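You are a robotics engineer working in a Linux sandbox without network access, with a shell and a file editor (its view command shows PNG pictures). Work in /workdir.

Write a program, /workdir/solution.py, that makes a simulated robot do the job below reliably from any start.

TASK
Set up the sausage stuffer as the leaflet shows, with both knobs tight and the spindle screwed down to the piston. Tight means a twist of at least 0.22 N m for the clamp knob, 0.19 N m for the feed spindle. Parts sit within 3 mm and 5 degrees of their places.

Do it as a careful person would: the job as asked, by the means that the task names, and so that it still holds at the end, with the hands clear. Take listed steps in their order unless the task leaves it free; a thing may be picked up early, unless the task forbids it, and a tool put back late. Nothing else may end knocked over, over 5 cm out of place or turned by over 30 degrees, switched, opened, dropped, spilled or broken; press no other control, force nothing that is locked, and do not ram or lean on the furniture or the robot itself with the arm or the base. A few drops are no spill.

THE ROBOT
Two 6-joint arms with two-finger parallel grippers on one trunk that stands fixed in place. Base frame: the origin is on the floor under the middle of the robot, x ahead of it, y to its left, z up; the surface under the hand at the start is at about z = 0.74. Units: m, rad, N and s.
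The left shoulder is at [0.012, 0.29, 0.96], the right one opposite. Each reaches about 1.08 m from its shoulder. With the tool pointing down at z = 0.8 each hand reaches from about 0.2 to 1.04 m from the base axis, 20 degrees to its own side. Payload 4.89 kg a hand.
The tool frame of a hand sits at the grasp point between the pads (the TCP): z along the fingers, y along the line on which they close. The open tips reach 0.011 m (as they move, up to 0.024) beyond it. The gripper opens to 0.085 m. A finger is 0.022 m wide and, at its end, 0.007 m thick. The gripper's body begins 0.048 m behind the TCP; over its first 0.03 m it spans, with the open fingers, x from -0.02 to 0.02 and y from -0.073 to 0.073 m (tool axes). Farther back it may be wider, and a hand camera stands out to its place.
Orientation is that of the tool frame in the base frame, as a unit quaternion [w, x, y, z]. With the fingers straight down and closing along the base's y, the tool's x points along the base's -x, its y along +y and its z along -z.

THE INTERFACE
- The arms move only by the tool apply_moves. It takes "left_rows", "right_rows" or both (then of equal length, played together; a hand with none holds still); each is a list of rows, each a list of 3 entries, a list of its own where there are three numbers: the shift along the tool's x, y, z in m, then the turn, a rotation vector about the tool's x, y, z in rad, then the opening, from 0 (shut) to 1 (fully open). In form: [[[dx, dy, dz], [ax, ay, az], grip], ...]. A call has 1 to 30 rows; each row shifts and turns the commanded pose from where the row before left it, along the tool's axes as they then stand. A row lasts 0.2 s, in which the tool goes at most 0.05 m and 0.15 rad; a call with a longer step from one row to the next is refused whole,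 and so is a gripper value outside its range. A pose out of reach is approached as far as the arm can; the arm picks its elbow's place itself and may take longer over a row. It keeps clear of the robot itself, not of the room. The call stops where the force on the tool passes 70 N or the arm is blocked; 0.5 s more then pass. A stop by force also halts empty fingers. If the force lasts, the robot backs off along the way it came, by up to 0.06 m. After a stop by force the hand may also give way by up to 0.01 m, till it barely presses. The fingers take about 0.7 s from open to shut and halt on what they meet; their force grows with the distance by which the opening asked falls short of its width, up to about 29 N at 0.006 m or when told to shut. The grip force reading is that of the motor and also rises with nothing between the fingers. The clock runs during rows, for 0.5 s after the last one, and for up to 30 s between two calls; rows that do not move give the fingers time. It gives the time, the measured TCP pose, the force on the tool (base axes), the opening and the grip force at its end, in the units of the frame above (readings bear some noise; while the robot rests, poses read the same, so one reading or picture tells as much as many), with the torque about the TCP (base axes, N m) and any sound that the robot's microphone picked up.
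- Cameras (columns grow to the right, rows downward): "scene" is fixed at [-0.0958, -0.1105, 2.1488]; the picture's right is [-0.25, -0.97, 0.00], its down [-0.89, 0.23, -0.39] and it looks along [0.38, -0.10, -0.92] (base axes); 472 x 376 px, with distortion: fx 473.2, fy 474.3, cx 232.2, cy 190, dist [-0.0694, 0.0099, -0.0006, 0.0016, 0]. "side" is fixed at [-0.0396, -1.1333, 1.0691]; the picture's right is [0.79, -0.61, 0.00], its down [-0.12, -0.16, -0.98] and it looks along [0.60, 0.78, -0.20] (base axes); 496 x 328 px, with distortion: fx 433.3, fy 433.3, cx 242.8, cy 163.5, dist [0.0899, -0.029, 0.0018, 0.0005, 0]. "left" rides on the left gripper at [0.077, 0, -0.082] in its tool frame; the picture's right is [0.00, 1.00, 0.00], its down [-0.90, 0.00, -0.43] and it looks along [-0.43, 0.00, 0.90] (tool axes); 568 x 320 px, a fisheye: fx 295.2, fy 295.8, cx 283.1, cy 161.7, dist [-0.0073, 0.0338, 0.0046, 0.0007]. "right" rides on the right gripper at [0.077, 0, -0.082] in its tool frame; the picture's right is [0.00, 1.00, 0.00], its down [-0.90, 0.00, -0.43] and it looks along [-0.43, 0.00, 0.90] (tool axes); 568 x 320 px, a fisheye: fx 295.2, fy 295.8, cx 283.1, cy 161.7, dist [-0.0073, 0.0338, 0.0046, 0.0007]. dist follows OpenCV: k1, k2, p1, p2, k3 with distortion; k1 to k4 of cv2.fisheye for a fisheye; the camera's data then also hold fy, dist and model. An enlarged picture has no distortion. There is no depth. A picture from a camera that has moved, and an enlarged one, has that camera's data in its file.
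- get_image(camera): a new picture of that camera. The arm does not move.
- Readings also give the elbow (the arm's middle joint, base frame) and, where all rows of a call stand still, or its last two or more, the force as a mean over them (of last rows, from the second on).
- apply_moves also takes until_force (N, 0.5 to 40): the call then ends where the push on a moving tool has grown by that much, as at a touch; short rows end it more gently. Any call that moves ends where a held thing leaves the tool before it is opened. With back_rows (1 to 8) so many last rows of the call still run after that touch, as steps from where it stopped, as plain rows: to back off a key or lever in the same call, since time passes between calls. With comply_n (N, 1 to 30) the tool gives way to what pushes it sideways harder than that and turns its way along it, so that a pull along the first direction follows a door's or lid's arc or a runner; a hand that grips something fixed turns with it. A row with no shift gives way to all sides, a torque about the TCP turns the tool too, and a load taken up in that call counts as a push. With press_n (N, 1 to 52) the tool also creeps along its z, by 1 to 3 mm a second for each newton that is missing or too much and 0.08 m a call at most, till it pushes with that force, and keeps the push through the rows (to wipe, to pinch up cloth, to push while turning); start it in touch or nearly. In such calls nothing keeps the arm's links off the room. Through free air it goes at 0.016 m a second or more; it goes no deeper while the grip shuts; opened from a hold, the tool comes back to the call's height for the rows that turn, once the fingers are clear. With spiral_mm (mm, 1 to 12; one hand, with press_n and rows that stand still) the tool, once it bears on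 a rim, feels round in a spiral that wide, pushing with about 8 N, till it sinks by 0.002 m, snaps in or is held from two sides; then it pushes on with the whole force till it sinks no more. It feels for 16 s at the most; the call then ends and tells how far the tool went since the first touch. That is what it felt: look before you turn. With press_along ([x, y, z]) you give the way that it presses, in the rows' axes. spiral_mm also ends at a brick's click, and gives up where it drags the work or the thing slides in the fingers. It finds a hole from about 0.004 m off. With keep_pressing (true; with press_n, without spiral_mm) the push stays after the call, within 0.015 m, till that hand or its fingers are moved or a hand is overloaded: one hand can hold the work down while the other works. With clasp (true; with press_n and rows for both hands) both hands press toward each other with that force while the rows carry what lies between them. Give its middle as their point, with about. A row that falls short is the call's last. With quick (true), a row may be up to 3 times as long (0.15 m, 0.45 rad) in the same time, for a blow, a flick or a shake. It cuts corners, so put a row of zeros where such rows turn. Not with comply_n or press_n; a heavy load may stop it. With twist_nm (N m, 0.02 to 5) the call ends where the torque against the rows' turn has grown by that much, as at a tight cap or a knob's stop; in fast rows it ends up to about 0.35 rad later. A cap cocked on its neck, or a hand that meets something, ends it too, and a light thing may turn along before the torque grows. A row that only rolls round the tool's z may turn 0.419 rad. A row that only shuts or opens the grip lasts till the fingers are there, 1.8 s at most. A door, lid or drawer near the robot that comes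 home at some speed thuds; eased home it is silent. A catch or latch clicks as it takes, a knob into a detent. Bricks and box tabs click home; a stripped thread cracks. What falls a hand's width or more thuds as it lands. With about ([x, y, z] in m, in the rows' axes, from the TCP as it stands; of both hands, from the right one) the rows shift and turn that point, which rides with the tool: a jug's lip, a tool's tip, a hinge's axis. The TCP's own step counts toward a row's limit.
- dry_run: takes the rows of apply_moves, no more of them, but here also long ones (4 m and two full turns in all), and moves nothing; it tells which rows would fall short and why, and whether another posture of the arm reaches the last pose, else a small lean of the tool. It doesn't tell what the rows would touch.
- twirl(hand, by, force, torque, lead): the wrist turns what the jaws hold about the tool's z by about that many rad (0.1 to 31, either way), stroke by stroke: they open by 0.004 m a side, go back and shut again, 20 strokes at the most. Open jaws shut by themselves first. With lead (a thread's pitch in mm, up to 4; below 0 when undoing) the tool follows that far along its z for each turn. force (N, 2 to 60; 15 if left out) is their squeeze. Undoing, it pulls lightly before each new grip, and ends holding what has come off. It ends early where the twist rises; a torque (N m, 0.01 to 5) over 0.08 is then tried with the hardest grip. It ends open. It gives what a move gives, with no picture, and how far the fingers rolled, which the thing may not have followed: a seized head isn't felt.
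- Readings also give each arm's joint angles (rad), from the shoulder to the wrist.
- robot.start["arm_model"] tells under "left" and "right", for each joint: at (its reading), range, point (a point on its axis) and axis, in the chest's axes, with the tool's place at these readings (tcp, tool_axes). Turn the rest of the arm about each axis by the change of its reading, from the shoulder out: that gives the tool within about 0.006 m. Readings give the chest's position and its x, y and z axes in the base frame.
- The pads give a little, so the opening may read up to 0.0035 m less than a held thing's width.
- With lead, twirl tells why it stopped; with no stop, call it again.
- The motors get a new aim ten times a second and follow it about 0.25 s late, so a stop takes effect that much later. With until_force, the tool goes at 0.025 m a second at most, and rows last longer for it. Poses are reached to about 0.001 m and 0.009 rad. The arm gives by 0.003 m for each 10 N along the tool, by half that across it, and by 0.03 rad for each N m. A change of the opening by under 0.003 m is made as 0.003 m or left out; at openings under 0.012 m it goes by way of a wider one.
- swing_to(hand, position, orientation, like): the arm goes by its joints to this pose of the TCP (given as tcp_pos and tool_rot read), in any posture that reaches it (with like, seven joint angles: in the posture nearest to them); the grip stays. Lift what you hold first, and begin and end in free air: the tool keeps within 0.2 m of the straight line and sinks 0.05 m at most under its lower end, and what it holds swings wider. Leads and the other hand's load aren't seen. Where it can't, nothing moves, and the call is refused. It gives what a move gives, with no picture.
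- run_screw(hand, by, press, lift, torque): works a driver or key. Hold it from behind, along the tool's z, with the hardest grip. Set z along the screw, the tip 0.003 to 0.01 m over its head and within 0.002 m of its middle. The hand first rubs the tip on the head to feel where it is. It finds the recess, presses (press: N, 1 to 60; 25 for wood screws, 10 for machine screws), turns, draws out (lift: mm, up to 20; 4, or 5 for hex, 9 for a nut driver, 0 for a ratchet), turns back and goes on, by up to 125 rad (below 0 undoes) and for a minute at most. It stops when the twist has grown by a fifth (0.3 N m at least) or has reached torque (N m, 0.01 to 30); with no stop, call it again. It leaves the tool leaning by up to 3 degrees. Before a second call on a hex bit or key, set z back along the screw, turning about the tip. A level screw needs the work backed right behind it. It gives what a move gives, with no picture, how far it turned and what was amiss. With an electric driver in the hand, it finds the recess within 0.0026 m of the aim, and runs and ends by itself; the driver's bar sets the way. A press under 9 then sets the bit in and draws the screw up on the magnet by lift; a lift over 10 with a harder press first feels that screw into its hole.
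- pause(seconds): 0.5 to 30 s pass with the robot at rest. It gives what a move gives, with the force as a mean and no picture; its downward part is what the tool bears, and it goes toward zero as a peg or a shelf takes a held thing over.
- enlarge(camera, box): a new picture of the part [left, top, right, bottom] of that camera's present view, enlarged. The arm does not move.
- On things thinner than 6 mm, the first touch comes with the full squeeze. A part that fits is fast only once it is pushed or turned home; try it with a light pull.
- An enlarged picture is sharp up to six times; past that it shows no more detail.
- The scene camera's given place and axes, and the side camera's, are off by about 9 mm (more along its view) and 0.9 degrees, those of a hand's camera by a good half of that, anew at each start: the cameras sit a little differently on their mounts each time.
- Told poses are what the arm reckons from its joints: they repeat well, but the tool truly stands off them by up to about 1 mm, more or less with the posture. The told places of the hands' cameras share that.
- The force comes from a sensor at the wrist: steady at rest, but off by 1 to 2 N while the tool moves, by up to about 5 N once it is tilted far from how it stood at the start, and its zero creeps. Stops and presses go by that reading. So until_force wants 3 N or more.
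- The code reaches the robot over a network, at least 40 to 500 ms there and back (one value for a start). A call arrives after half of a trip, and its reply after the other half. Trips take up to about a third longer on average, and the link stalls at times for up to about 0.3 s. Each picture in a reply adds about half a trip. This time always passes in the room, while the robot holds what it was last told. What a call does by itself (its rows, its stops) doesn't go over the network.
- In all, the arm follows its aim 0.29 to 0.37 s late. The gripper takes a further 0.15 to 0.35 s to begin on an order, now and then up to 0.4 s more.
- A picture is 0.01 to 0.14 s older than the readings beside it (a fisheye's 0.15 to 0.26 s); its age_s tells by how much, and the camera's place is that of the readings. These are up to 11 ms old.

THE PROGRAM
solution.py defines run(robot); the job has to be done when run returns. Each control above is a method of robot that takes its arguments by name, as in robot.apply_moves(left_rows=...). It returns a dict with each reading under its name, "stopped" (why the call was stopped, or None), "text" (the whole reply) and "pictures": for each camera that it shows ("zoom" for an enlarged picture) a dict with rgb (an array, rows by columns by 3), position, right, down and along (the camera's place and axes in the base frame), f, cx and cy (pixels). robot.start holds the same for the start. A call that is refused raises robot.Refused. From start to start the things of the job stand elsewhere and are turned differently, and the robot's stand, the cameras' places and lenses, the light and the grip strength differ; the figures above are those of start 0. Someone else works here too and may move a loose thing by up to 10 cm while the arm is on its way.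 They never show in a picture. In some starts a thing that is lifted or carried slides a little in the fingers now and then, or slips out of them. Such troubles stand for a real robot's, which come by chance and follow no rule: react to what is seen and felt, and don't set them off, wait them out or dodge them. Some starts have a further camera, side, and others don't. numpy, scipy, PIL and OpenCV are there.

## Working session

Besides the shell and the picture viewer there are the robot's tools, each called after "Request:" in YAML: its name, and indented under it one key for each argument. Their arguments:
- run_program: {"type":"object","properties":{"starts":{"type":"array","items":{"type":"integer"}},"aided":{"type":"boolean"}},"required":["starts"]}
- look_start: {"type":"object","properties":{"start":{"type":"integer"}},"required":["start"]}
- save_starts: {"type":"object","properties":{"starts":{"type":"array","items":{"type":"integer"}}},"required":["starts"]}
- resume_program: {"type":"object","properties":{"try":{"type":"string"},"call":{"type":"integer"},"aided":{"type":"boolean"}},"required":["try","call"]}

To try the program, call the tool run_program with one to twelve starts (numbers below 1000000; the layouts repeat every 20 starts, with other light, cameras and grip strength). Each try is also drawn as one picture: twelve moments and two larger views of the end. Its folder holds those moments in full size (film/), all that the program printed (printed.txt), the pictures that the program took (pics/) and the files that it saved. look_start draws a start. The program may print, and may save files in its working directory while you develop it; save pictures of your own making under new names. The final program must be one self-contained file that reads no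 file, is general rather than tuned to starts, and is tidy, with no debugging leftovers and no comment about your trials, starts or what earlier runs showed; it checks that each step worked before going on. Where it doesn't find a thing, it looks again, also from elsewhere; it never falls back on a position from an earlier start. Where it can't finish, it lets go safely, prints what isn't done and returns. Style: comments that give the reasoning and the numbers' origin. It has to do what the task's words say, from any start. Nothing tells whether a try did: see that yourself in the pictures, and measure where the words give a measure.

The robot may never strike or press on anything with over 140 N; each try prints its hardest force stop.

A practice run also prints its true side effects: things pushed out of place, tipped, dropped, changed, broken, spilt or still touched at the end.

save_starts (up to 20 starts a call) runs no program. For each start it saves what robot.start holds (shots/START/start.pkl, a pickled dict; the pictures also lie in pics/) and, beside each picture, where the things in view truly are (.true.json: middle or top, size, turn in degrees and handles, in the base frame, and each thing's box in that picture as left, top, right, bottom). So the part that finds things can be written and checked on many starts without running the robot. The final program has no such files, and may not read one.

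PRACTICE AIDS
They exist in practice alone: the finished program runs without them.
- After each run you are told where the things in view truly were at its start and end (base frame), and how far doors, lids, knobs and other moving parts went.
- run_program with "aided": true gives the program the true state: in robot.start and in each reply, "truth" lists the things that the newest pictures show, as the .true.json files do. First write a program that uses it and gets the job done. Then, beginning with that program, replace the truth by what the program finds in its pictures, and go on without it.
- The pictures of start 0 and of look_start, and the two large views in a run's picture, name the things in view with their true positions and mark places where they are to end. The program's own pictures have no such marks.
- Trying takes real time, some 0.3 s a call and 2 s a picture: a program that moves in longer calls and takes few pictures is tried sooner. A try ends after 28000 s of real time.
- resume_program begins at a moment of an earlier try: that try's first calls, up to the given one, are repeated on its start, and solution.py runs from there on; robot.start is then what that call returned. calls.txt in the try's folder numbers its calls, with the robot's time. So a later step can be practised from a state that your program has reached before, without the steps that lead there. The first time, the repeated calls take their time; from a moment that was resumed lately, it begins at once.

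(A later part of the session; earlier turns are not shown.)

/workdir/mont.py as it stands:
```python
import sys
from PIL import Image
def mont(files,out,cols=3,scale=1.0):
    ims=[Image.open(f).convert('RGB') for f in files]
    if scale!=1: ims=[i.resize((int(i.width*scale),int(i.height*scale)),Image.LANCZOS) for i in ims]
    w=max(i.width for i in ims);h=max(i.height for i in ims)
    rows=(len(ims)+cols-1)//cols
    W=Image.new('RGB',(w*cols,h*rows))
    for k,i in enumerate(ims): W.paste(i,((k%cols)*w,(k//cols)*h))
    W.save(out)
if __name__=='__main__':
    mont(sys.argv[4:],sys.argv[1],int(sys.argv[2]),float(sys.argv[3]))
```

View /tmp/a.png

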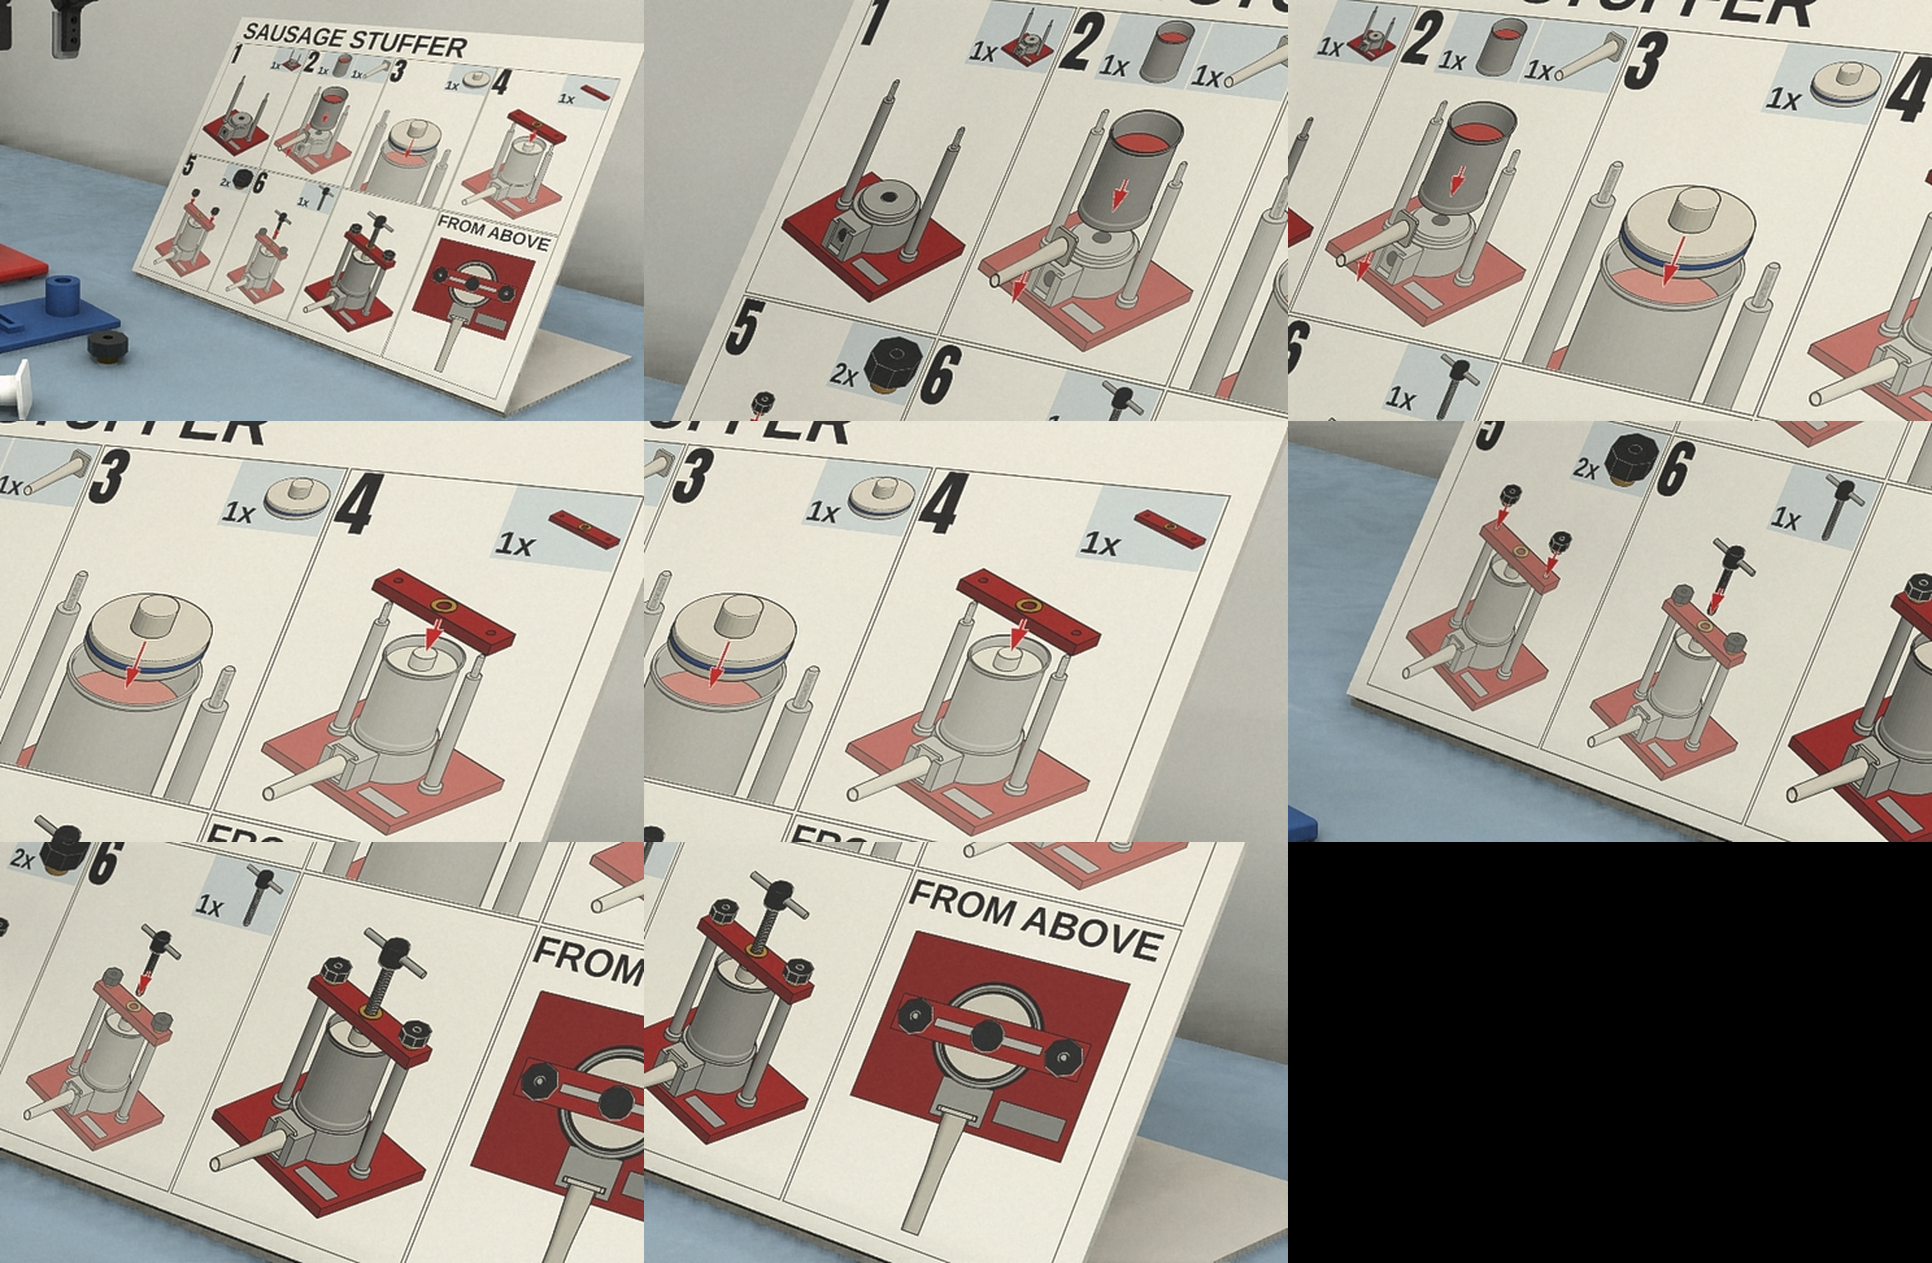

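View /tmp/b.png

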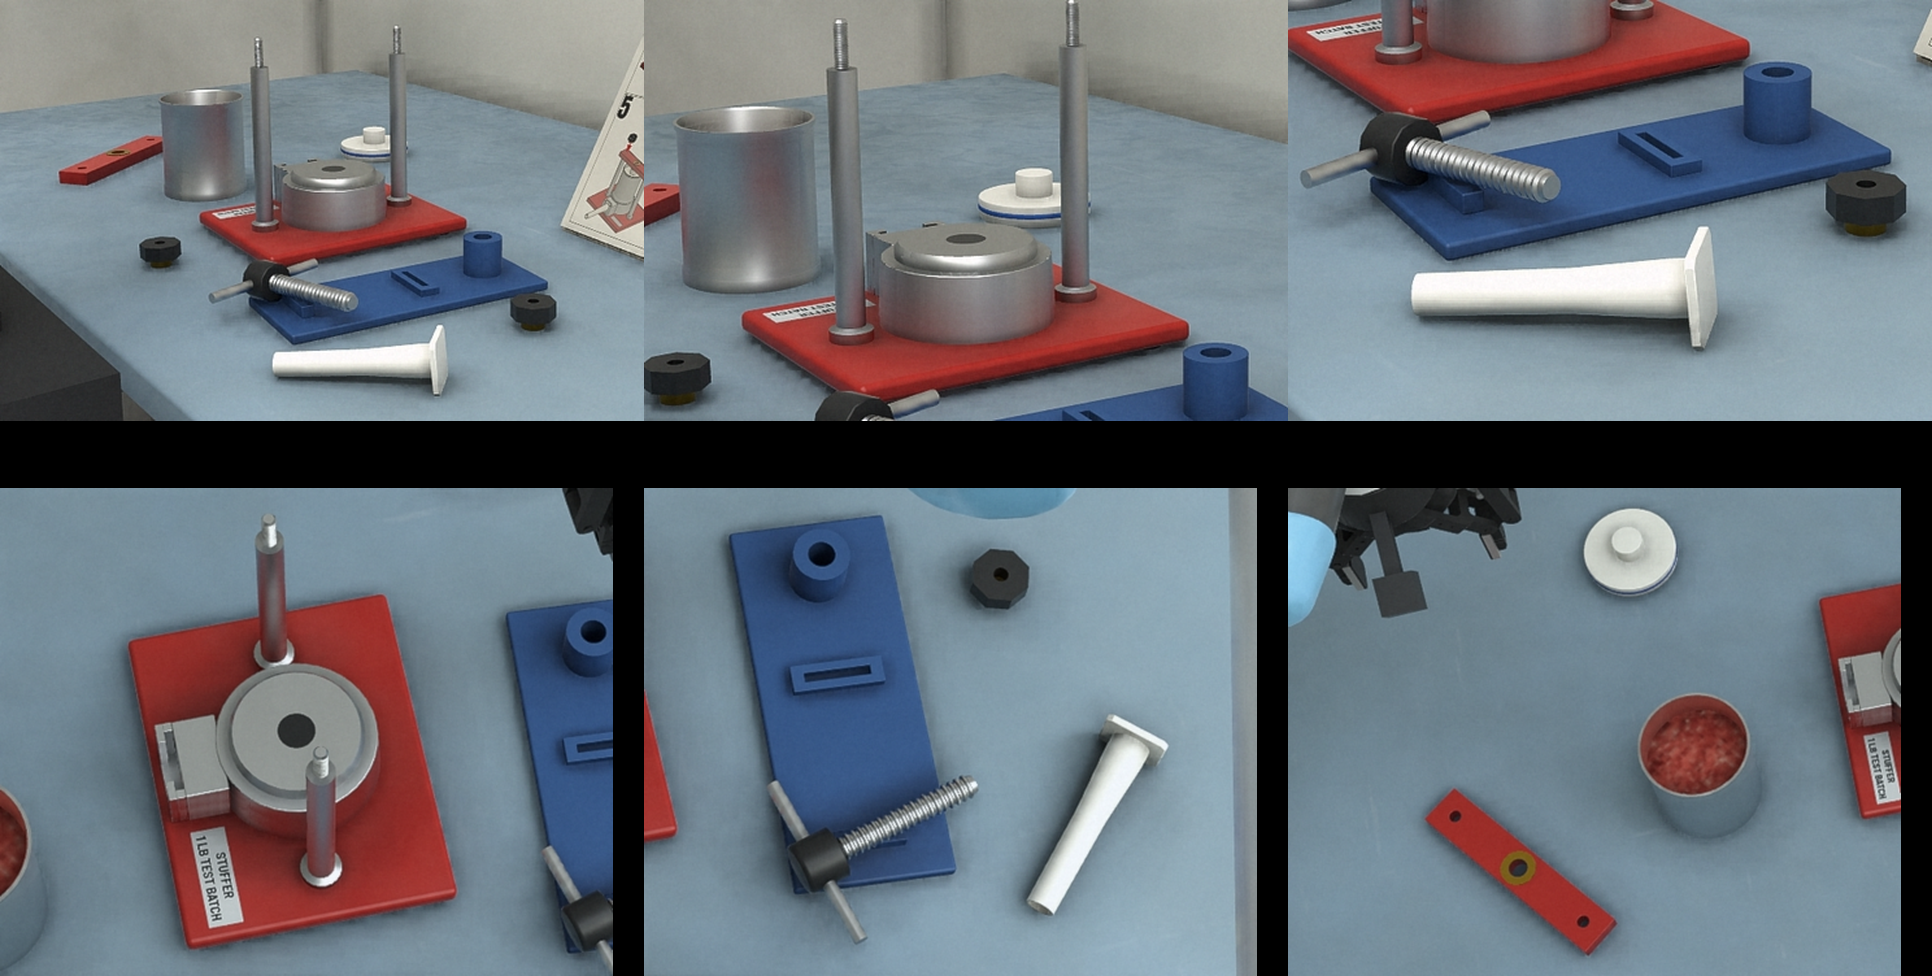

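```bash
cd /workdir; cat > solution.py <<'E'
import numpy as np, time, os, sys
def run(robot):
    print(os.getcwd(), os.path.exists('/workdir/mont.py'), os.cpu_count())
    print([m for m in dir(robot) if not m.startswith('_')])
    print(robot.start['truth'])
    def show(tag, r):
        print('==',tag, list(r.keys()), list(r.get('pictures',{}).keys())); print(r['text'])
    t=time.time()
    r=robot.apply_moves(right_rows=[[[0,0,-0.03],[0,0,0],1]]*3); show('up',r); print(time.time()-t); t=time.time()
    r=robot.get_image(camera='right'); show('img',r); print(time.time()-t); t=time.time()
    r=robot.dry_run(right_rows=[[[-0.9,0,0],[0,0,0],1]]); show('dry',r); print(time.time()-t); t=time.time()
    r=robot.dry_run(right_rows=[[[-0.1,0,0],[0,0,0],1]]); show('dry',r); print(time.time()-t); t=time.time()
    r=robot.pause(seconds=0.5); show('pause',r); print(time.time()-t); t=time.time()
    r=robot.apply_moves(right_rows=[[[0,0,0],[0,0,0],0]]); show('shut',r); print(time.time()-t); t=time.time()
    r=robot.enlarge(camera='right',box=[184,200,384,320]); show('enl',r); print(r['pictures']['zoom']['rgb'].shape, {k:v for k,v in r['pictures']['zoom'].items() if k!='rgb'}); print(time.time()-t); t=time.time()
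    r=robot.enlarge(camera='right',box=[0,0,568,320]); show('enl',r); print(r['pictures']['zoom']['rgb'].shape, {k:v for k,v in r['pictures']['zoom'].items() if k!='rgb'}); print(time.time()-t); t=time.time()
    r=robot.enlarge(camera='right',box=[400,20,500,120]); show('enl',r); print(r['pictures']['zoom']['rgb'].shape, {k:v for k,v in r['pictures']['zoom'].items() if k!='rgb'}); print(time.time()-t); t=time.time()
    r=robot.swing_to(hand='right',position=[0.45,-0.4,1.1],orientation=[0,0,1,0]); show('swing',r); print(time.time()-t); t=time.time()
E
python3 -c "
from PIL import Image
W=Image.new('RGB',(568*3,120*7))
for s in range(20):
    W.paste(Image.open(f'shots/{s}/pics/000_right.png').crop((0,200,568,320)),((s%3)*568,(s//3)*120))
W.save('/tmp/a.png')
"
```

```text
(no output)
```

Request:
run_program:
  starts: [0]
  aided: true

```text
start 0: the program ran to its end; ended at 7 s after 10 calls; force stops 0; side effects: none; picture: runs/003_start0/film.png
truly, at the start (base frame, m): stuffer frame middle [0.484, -0.242, 0.834], turned 177.0 degrees; stuffing horn middle [0.328, -0.534, 0.753], turned -136.0 degrees; filled barrel middle [0.449, -0.044, 0.79], turned -145.0 degrees; piston middle [0.674, -0.023, 0.756], turned 47.0 degrees; bridge middle [0.417, 0.116, 0.747], turned 37.0 degrees; clamp knob middle [0.48, -0.534, 0.75], turned 2.0 degrees; clamp knob middle [0.318, -0.238, 0.75], turned -114.0 degrees; feed spindle middle [0.35, -0.424, 0.766], turned -168.0 degrees; drying board middle [0.436, -0.427, 0.759], turned -97.0 degrees; leaflet middle [0.74, -0.588, 0.873], turned -92.0 degrees
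truly, at the end (base frame, m): stuffer frame middle [0.484, -0.242, 0.834], turned 177.0 degrees; stuffing horn middle [0.328, -0.534, 0.753], turned -136.0 degrees; filled barrel middle [0.449, -0.044, 0.79], turned -145.0 degrees; piston middle [0.674, -0.023, 0.756], turned 47.0 degrees; bridge middle [0.417, 0.116, 0.747], turned 37.0 degrees; clamp knob middle [0.48, -0.534, 0.75], turned 2.0 degrees; clamp knob middle [0.318, -0.238, 0.75], turned -114.0 degrees; feed spindle middle [0.35, -0.424, 0.766], turned -168.0 degrees; drying board middle [0.436, -0.427, 0.759], turned -97.0 degrees; leaflet middle [0.74, -0.588, 0.873], turned -92.0 degrees
t position: [-0.0001, 0.0001, 0.9601]
chest axes: [[1.0, 0.0, 0.0], [0.0, 1.0, 0.0], [0.0, 0.0, 1.0]]
0.9137458801269531
== enl ['stopped', 'text', '2.46 times; it has an f, cx and cy of its own', 'truth', 'pictures'] ['zoom']
2.46 times; it has an f, cx and cy of its own
(568, 568, 3) {'position': array([ 0.383 , -0.4559,  1.1716]), 'right': array([-6.0e-04,  1.0e+00, -1.8e-03]), 'down': array([0.9026, 0.0014, 0.4305]), 'along': array([ 0.4305, -0.0014, -0.9026]), 'f': 726.1, 'cx': 281.0, 'cy': 12.0, 'age_s': 0.235}
1.0587875843048096
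== enl ['stopped', 'text', '0.62 times; it has an f, cx and cy of its own', 'truth', 'pictures'] ['zoom']
0.62 times; it has an f, cx and cy of its own
(568, 568, 3) {'position': array([ 0.383 , -0.4559,  1.1716]), 'right': array([-6.0e-04,  1.0e+00, -1.8e-03]), 'down': array([0.9026, 0.0014, 0.4305]), 'along': array([ 0.4305, -0.0014, -0.9026]), 'f': 182.4, 'cx': 282.1, 'cy': 285.9, 'age_s': 0.214}
1.1772477626800537
== enl ['stopped', 'text', '3.44 times; it has an f, cx and cy of its own', 'truth', 'pictures'] ['zoom']
3.44 times; it has an f, cx and cy of its own
(568, 568, 3) {'position': array([ 0.383 , -0.4559,  1.1716]), 'right': array([-6.0e-04,  1.0e+00, -1.8e-03]), 'down': array([0.9026, 0.0014, 0.4305]), 'along': array([ 0.4305, -0.0014, -0.9026]), 'f': 1016.2, 'cx': -428.3, 'cy': 684.9, 'age_s': 0.226}
1.10648775100708
== swing ['stopped', 'text', 't', 'left_tcp_pos', 'left_tool_rot', 'left_contact_force', 'left_torque', 'left_finger_gap', 'left_grasp_force', 'left_joint angles', 'left_elbow', 'right_tcp_pos', 'right_tool_rot', 'right_contact_force', 'right_torque', 'right_finger_gap', 'right_grasp_force', 'right_joint angles', 'right_elbow', 'chest position', 'chest axes', 'truth', 'pictures'] []
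t: 7.0
left_tcp_pos: [0.5521, 0.096, 1.032]
left_tool_rot: [0.0, 0.0, 1.0, 0.0]
left_contact_force: [0.1, -0.3, 0.1]
left_torque: [0.06, 0.01, 0.0]
left_finger_gap: 0.0853
left_grasp_force: 0.0
left_joint angles: [0.353, 0.225, 0.0, 1.606, 1.831, 1.571, 0.353]
left_elbow: [0.1462, 0.3811, 1.374]
right_tcp_pos: [0.45, -0.3998, 1.1002]
right_tool_rot: [0.0, 0.0, 1.0, -0.001]
right_contact_force: [-0.2, -0.1, 0.4]
right_torque: [0.03, -0.05, 0.0]
right_finger_gap: 0.0
right_grasp_force: 22.9
right_joint angles: [-0.298, -0.297, 0.0, 1.93, 1.634, 1.573, -0.298]
right_elbow: [-0.057, -0.3769, 1.3659]
chest position: [-0.0001, 0.0001, 0.9601]
chest axes: [[1.0, 0.0, 0.0], [0.0, 1.0, 0.0], [0.0, 0.0, 1.0]]
0.8685171604156494
```

```bash
cd /workdir; d=$(ls -d runs/*|tail -1); cut -c1-420 $d/printed.txt | grep -v -E '^(left_|chest)' | head -120; cat $d/calls.txt | cut -c1-200; ls $d/pics
```

```text
/workdir/runs/003_start0 True 2
['Refused', 'start']
[{'name': 'stuffer frame', 'centre': [0.484, -0.242, 0.834], 'size': [0.2, 0.16, 0.188], 'yaw': 177.0, 'tilt': 0, 'foot_top_z': [0.74, 0.928]}, {'name': 'stuffing horn', 'centre': [0.328, -0.534, 0.753], 'size': [0.036, 0.112, 0.036], 'yaw': -136.0, 'tilt': 5, 'foot_top_z': [0.73, 0.776]}, {'name': 'filled barrel', 'centre': [0.449, -0.044, 0.79], 'size': [0.086, 0.086, 0.1], 'yaw': -145.0, 'tilt': 0, 'foot_top_z': [
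== up ['stopped', 'text', 't', 'left_tcp_pos', 'left_tool_rot', 'left_contact_force', 'left_torque', 'left_finger_gap', 'left_grasp_force', 'left_joint angles', 'left_elbow', 'right_tcp_pos', 'right_tool_rot', 'right_contact_force', 'right_torque', 'right_finger_gap', 'right_grasp_force', 'right_joint angles', 'right_elbow', "right joints allow a turn about the tool's z of", 'chest position', 'chest axes', 'truth', '
t: 1.4
right_tcp_pos: [0.4605, -0.4552, 1.0914]
right_tool_rot: [0.0, 0.0, 1.0, 0.0]
right_contact_force: [0.2, -0.5, -0.5]
right_torque: [0.07, 0.02, 0.0]
right_finger_gap: 0.0853
right_grasp_force: 0.2
right_joint angles: [-0.428, -0.265, 0.0, 1.93, 1.667, 1.571, -0.428]
right_elbow: [-0.0389, -0.3671, 1.37]
right joints allow a turn about the tool's z of: [3.491, -2.618]
0.9417324066162109
== img ['stopped', 'text', 'taken', 'truth', 'pictures'] ['right']
taken
1.0781707763671875
== dry ['stopped', 'text', 'right hand would fall short', 'truth', 'pictures'] []
right hand would fall short: row 1 (row 1: joint 3 at its end (1 is at the shoulder); short by 0.462 m and 0.0 rad; no clear posture reaches the last pose from here)
0.2698793411254883
== dry ['stopped', 'text', 'every row is in reach', 'truth', 'pictures'] []
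every row is in reach
0.15416193008422852
== pause ['stopped', 'text', 't', 'left_tcp_pos', 'left_tool_rot', 'left_contact_force', 'left_mean force', 'left_torque', 'left_finger_gap', 'left_grasp_force', 'left_joint angles', 'left_elbow', 'right_tcp_pos', 'right_tool_rot', 'right_contact_force', 'right_mean force', 'right_torque', 'right_finger_gap', 'right_grasp_force', 'right_joint angles', 'right_elbow', 'chest position', 'chest axes', 'truth', 'pictures'
t: 3.2
right_tcp_pos: [0.4606, -0.4551, 1.0913]
right_tool_rot: [0.0, 0.0, 1.0, 0.0]
right_contact_force: [0.2, -0.3, -0.2]
right_mean force: [0.29, -0.46, -0.51]
right_torque: [0.05, 0.02, 0.0]
right_finger_gap: 0.0853
right_grasp_force: 0.1
right_joint angles: [-0.428, -0.265, 0.0, 1.93, 1.665, 1.571, -0.428]
right_elbow: [-0.0381, -0.3679, 1.3701]
0.5867025852203369
== shut ['stopped', 'text', 't', 'left_tcp_pos', 'left_tool_rot', 'left_contact_force', 'left_mean force', 'left_torque', 'left_finger_gap', 'left_grasp_force', 'left_joint angles', 'left_elbow', 'right_tcp_pos', 'right_tool_rot', 'right_contact_force', 'right_mean force', 'right_torque', 'right_finger_gap', 'right_grasp_force', 'right_joint angles', 'right_elbow', "right joints allow a turn about the tool's z of", '
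t: 5.0
right_tcp_pos: [0.4606, -0.4551, 1.0913]
right_tool_rot: [0.0, 0.0, 1.0, 0.0]
right_contact_force: [0.2, -0.3, -0.5]
right_mean force: [0.3, -0.46, -0.52]
right_torque: [0.05, 0.02, 0.0]
right_finger_gap: 0.0
right_grasp_force: 22.7
right_joint angles: [-0.428, -0.265, 0.0, 1.93, 1.665, 1.571, -0.428]
right_elbow: [-0.0381, -0.3679, 1.3701]
right joints allow a turn about the tool's z of: [3.491, -2.618]
0.9137458801269531
== enl ['stopped', 'text', '2.46 times; it has an f, cx and cy of its own', 'truth', 'pictures'] ['zoom']
2.46 times; it has an f, cx and cy of its own
(568, 568, 3) {'position': array([ 0.383 , -0.4559,  1.1716]), 'right': array([-6.0e-04,  1.0e+00, -1.8e-03]), 'down': array([0.9026, 0.0014, 0.4305]), 'along': array([ 0.4305, -0.0014, -0.9026]), 'f': 726.1, 'cx': 281.0, 'cy': 12.0, 'age_s': 0.235}
1.0587875843048096
== enl ['stopped', 'text', '0.62 times; it has an f, cx and cy of its own', 'truth', 'pictures'] ['zoom']
0.62 times; it has an f, cx and cy of its own
(568, 568, 3) {'position': array([ 0.383 , -0.4559,  1.1716]), 'right': array([-6.0e-04,  1.0e+00, -1.8e-03]), 'down': array([0.9026, 0.0014, 0.4305]), 'along': array([ 0.4305, -0.0014, -0.9026]), 'f': 182.4, 'cx': 282.1, 'cy': 285.9, 'age_s': 0.214}
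1.1772477626800537
== enl ['stopped', 'text', '3.44 times; it has an f, cx and cy of its own', 'truth', 'pictures'] ['zoom']
3.44 times; it has an f, cx and cy of its own
(568, 568, 3) {'position': array([ 0.383 , -0.4559,  1.1716]), 'right': array([-6.0e-04,  1.0e+00, -1.8e-03]), 'down': array([0.9026, 0.0014, 0.4305]), 'along': array([ 0.4305, -0.0014, -0.9026]), 'f': 1016.2, 'cx': -428.3, 'cy': 684.9, 'age_s': 0.226}
1.10648775100708
== swing ['stopped', 'text', 't', 'left_tcp_pos', 'left_tool_rot', 'left_contact_force', 'left_torque', 'left_finger_gap', 'left_grasp_force', 'left_joint angles', 'left_elbow', 'right_tcp_pos', 'right_tool_rot', 'right_contact_force', 'right_torque', 'right_finger_gap', 'right_grasp_force', 'right_joint angles', 'right_elbow', 'chest position', 'chest axes', 'truth', 'pictures'] []
t: 7.0
right_tcp_pos: [0.45, -0.3998, 1.1002]
right_tool_rot: [0.0, 0.0, 1.0, -0.001]
right_contact_force: [-0.2, -0.1, 0.4]
right_torque: [0.03, -0.05, 0.0]
right_finger_gap: 0.0
right_grasp_force: 22.9
right_joint angles: [-0.298, -0.297, 0.0, 1.93, 1.634, 1.573, -0.298]
right_elbow: [-0.057, -0.3769, 1.3659]
0.8685171604156494
1 1.4 s apply_moves
2 1.5 s get_image
3 1.8 s dry_run
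4 2.0 s dry_run
5 3.2 s pause
6 5.0 s apply_moves
7 5.2 s enlarge
8 5.4 s enlarge
9 5.7 s enlarge
10 7.0 s swing_to
000_left.json
000_left.png
000_right.json
000_right.png
000_scene.json
000_scene.png
000_side.json
000_side.png
002_right.json
002_right.png
007_zoom.json
007_zoom.png
009_zoom.json
009_zoom.png
010_zoom.json
010_zoom.png
```

View /tmp/a.png

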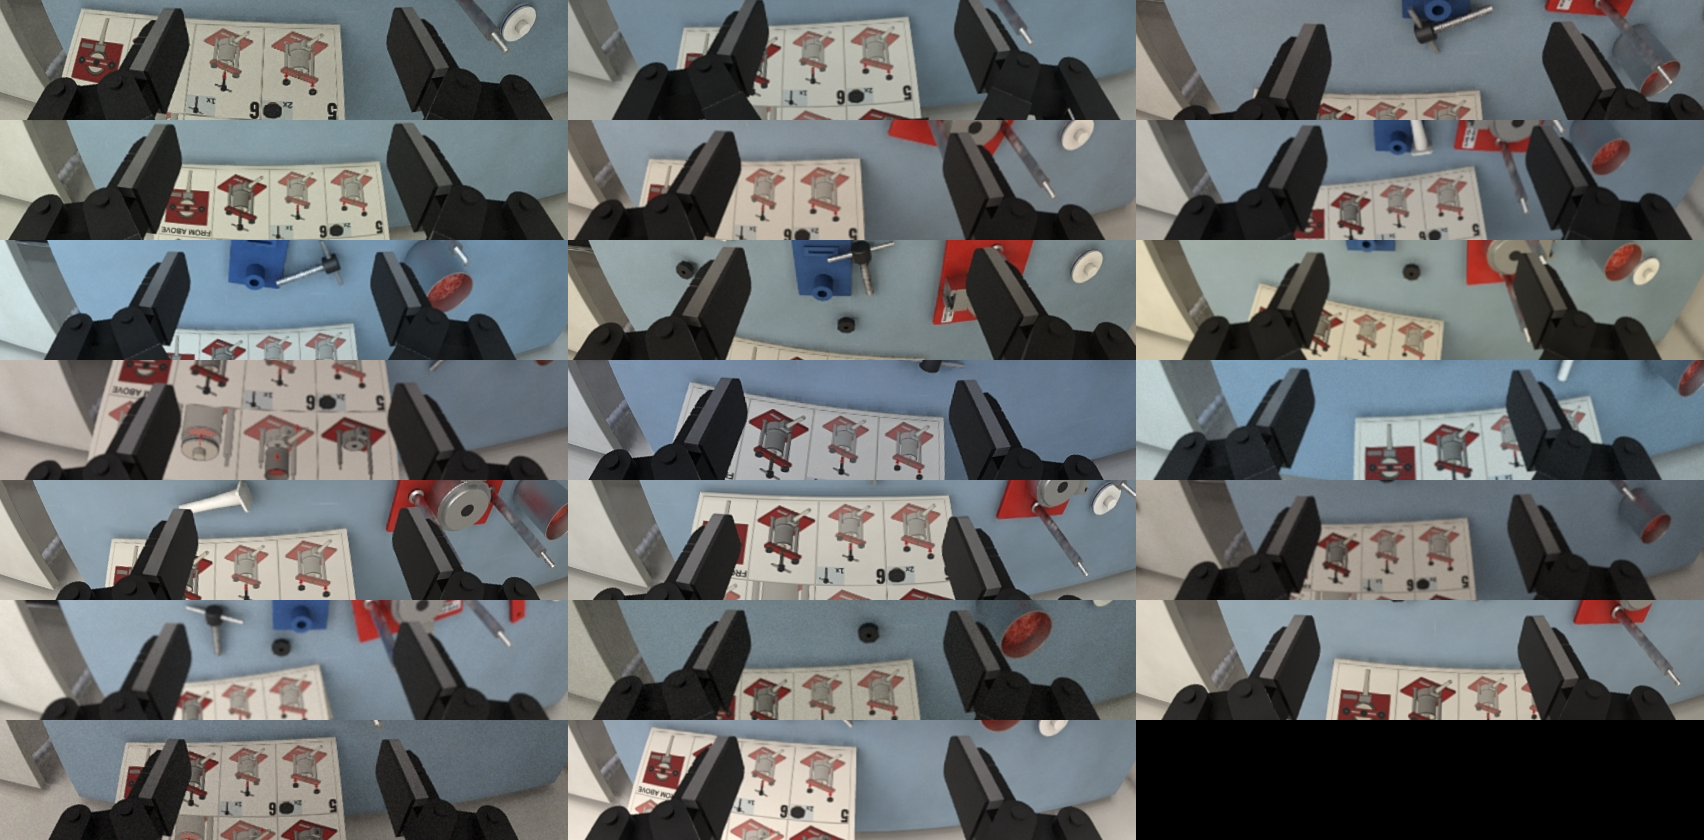

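```bash
cd /workdir; d=runs/003_start0; python3 mont.py /tmp/a.png 4 0.8 $d/pics/002_right.png $d/pics/007_zoom.png $d/pics/009_zoom.png $d/pics/010_zoom.png; grep -a "^== up" $d/printed.txt | cut -c400-; python3 - <<'E'
import pickle,numpy as np
from scipy.spatial.transform import Rotation as Ro
np.set_printoptions(precision=4,suppress=True)
for s in range(0,20,3):
    d=pickle.load(open(f'shots/{s}/start.pkl','rb'))
    for h in('left','right'):
        p=d['pictures'][h]; q=d[h+'_tool_rot']; R=Ro.from_quat(q,scalar_first=True).as_matrix()
        am=d['arm_model'][h]
        print(s,h,R.T@(p['position']-np.array(d[h+'_tcp_pos'])),R.T@p['along'],R.T@p['right'],p['f'],p['fy'],p['cx'],p['cy'],p['dist'], am['point'][0], np.array(am['tcp'])+d['chest position']-np.array(d[h+'_tcp_pos']))
E
```

```text
est axes', 'truth', 'pictures'] []
0 left [ 0.0765 -0.0006 -0.0815] [-0.4298 -0.0008  0.903 ] [0.0005 1.     0.0011] 295.2 295.8 283.1 161.7 [-0.0073  0.0338  0.0046  0.0007] [0.06, 0.42, 0.0] [ 0.0001 -0.0001  0.0002]
0 right [ 0.0774 -0.0009 -0.0803] [-0.4307 -0.0017  0.9025] [0.0007 1.     0.0022] 295.2 295.8 283.1 161.7 [-0.0073  0.0338  0.0046  0.0007] [0.06, -0.42, 0.0] [-0.0003 -0.0002 -0.0002]
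3 left [ 0.0767  0.0005 -0.0813] [-0.4313 -0.0002  0.9022] [-0.0007  1.     -0.0001] 295.2 295.8 283.1 161.7 [-0.0073  0.0338  0.0046  0.0007] [0.06, 0.42, 0.0] [ 0.0002 -0.0001  0.    ]
3 right [ 0.0761  0.0001 -0.0809] [-0.4304 -0.0005  0.9026] [-0.0006  1.      0.0003] 295.2 295.8 283.1 161.7 [-0.0073  0.0338  0.0046  0.0007] [0.06, -0.42, 0.0] [-0.0001 -0.0003  0.0001]
6 left [ 0.0771  0.0007 -0.0813] [-0.4317  0.0004  0.902 ] [-0.0012  1.     -0.001 ] 295.2 295.8 283.1 161.7 [-0.0073  0.0338  0.0046  0.0007] [0.06, 0.42, 0.0] [0.0001 0.0002 0.0003]
6 right [ 0.0756  0.0009 -0.0787] [-0.4307  0.0011  0.9025] [-0.0012  1.     -0.0017] 295.2 295.8 283.1 161.7 [-0.0073  0.0338  0.0046  0.0007] [0.06, -0.42, 0.0] [ 0.0002  0.0002 -0.0002]
9 left [ 0.0761  0.0003 -0.0813] [-0.4302 -0.0009  0.9027] [-0.0004  1.      0.0009] 295.2 295.8 283.1 161.7 [-0.0073  0.0338  0.0046  0.0007] [0.06, 0.42, 0.0] [ 0.0002 -0.0001  0.    ]
9 right [ 0.0763 -0.0002 -0.0807] [-0.4306 -0.0021  0.9025] [-0.0006  1.      0.0021] 295.2 295.8 283.1 161.7 [-0.0073  0.0338  0.0046  0.0007] [0.06, -0.42, 0.0] [ 0.     -0.0002  0.0001]
12 left [ 0.0776  0.0003 -0.0811] [-0.4297  0.0009  0.903 ] [ 0.0001  1.     -0.0009] 295.2 295.8 283.1 161.7 [-0.0073  0.0338  0.0046  0.0007] [0.06, 0.42, 0.0] [0.0002 0.0002 0.    ]
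12 right [ 0.0775  0.0009 -0.0803] [-0.4295  0.001   0.9031] [ 0.0005  1.     -0.0009] 295.2 295.8 283.1 161.7 [-0.0073  0.0338  0.0046  0.0007] [0.06, -0.42, 0.0] [ 0.0001 -0.0001 -0.0001]
15 left [ 0.0765  0.0001 -0.0812] [-0.4314  0.0009  0.9022] [ 0.0003  1.     -0.0009] 295.2 295.8 283.1 161.7 [-0.0073  0.0338  0.0046  0.0007] [0.06, 0.42, 0.0] [0.0001 0.     0.    ]
15 right [ 0.0765 -0.0005 -0.0808] [-0.433   0.0012  0.9014] [-0.0003  1.     -0.0016] 295.2 295.8 283.1 161.7 [-0.0073  0.0338  0.0046  0.0007] [0.06, -0.42, 0.0] [-0.0001 -0.0001  0.0001]
18 left [ 0.0762 -0.0005 -0.0812] [-0.4307 -0.0002  0.9025] [0.0012 1.     0.0008] 295.2 295.8 283.1 161.7 [-0.0073  0.0338  0.0046  0.0007] [0.06, 0.42, 0.0] [ 0.     -0.0003 -0.0001]
18 right [ 0.0766 -0.0013 -0.0803] [-0.4301  0.0005  0.9028] [0.002  1.     0.0005] 295.2 295.8 283.1 161.7 [-0.0073  0.0338  0.0046  0.0007] [0.06, -0.42, 0.0] [-0.0002 -0.0003 -0.0003]
```

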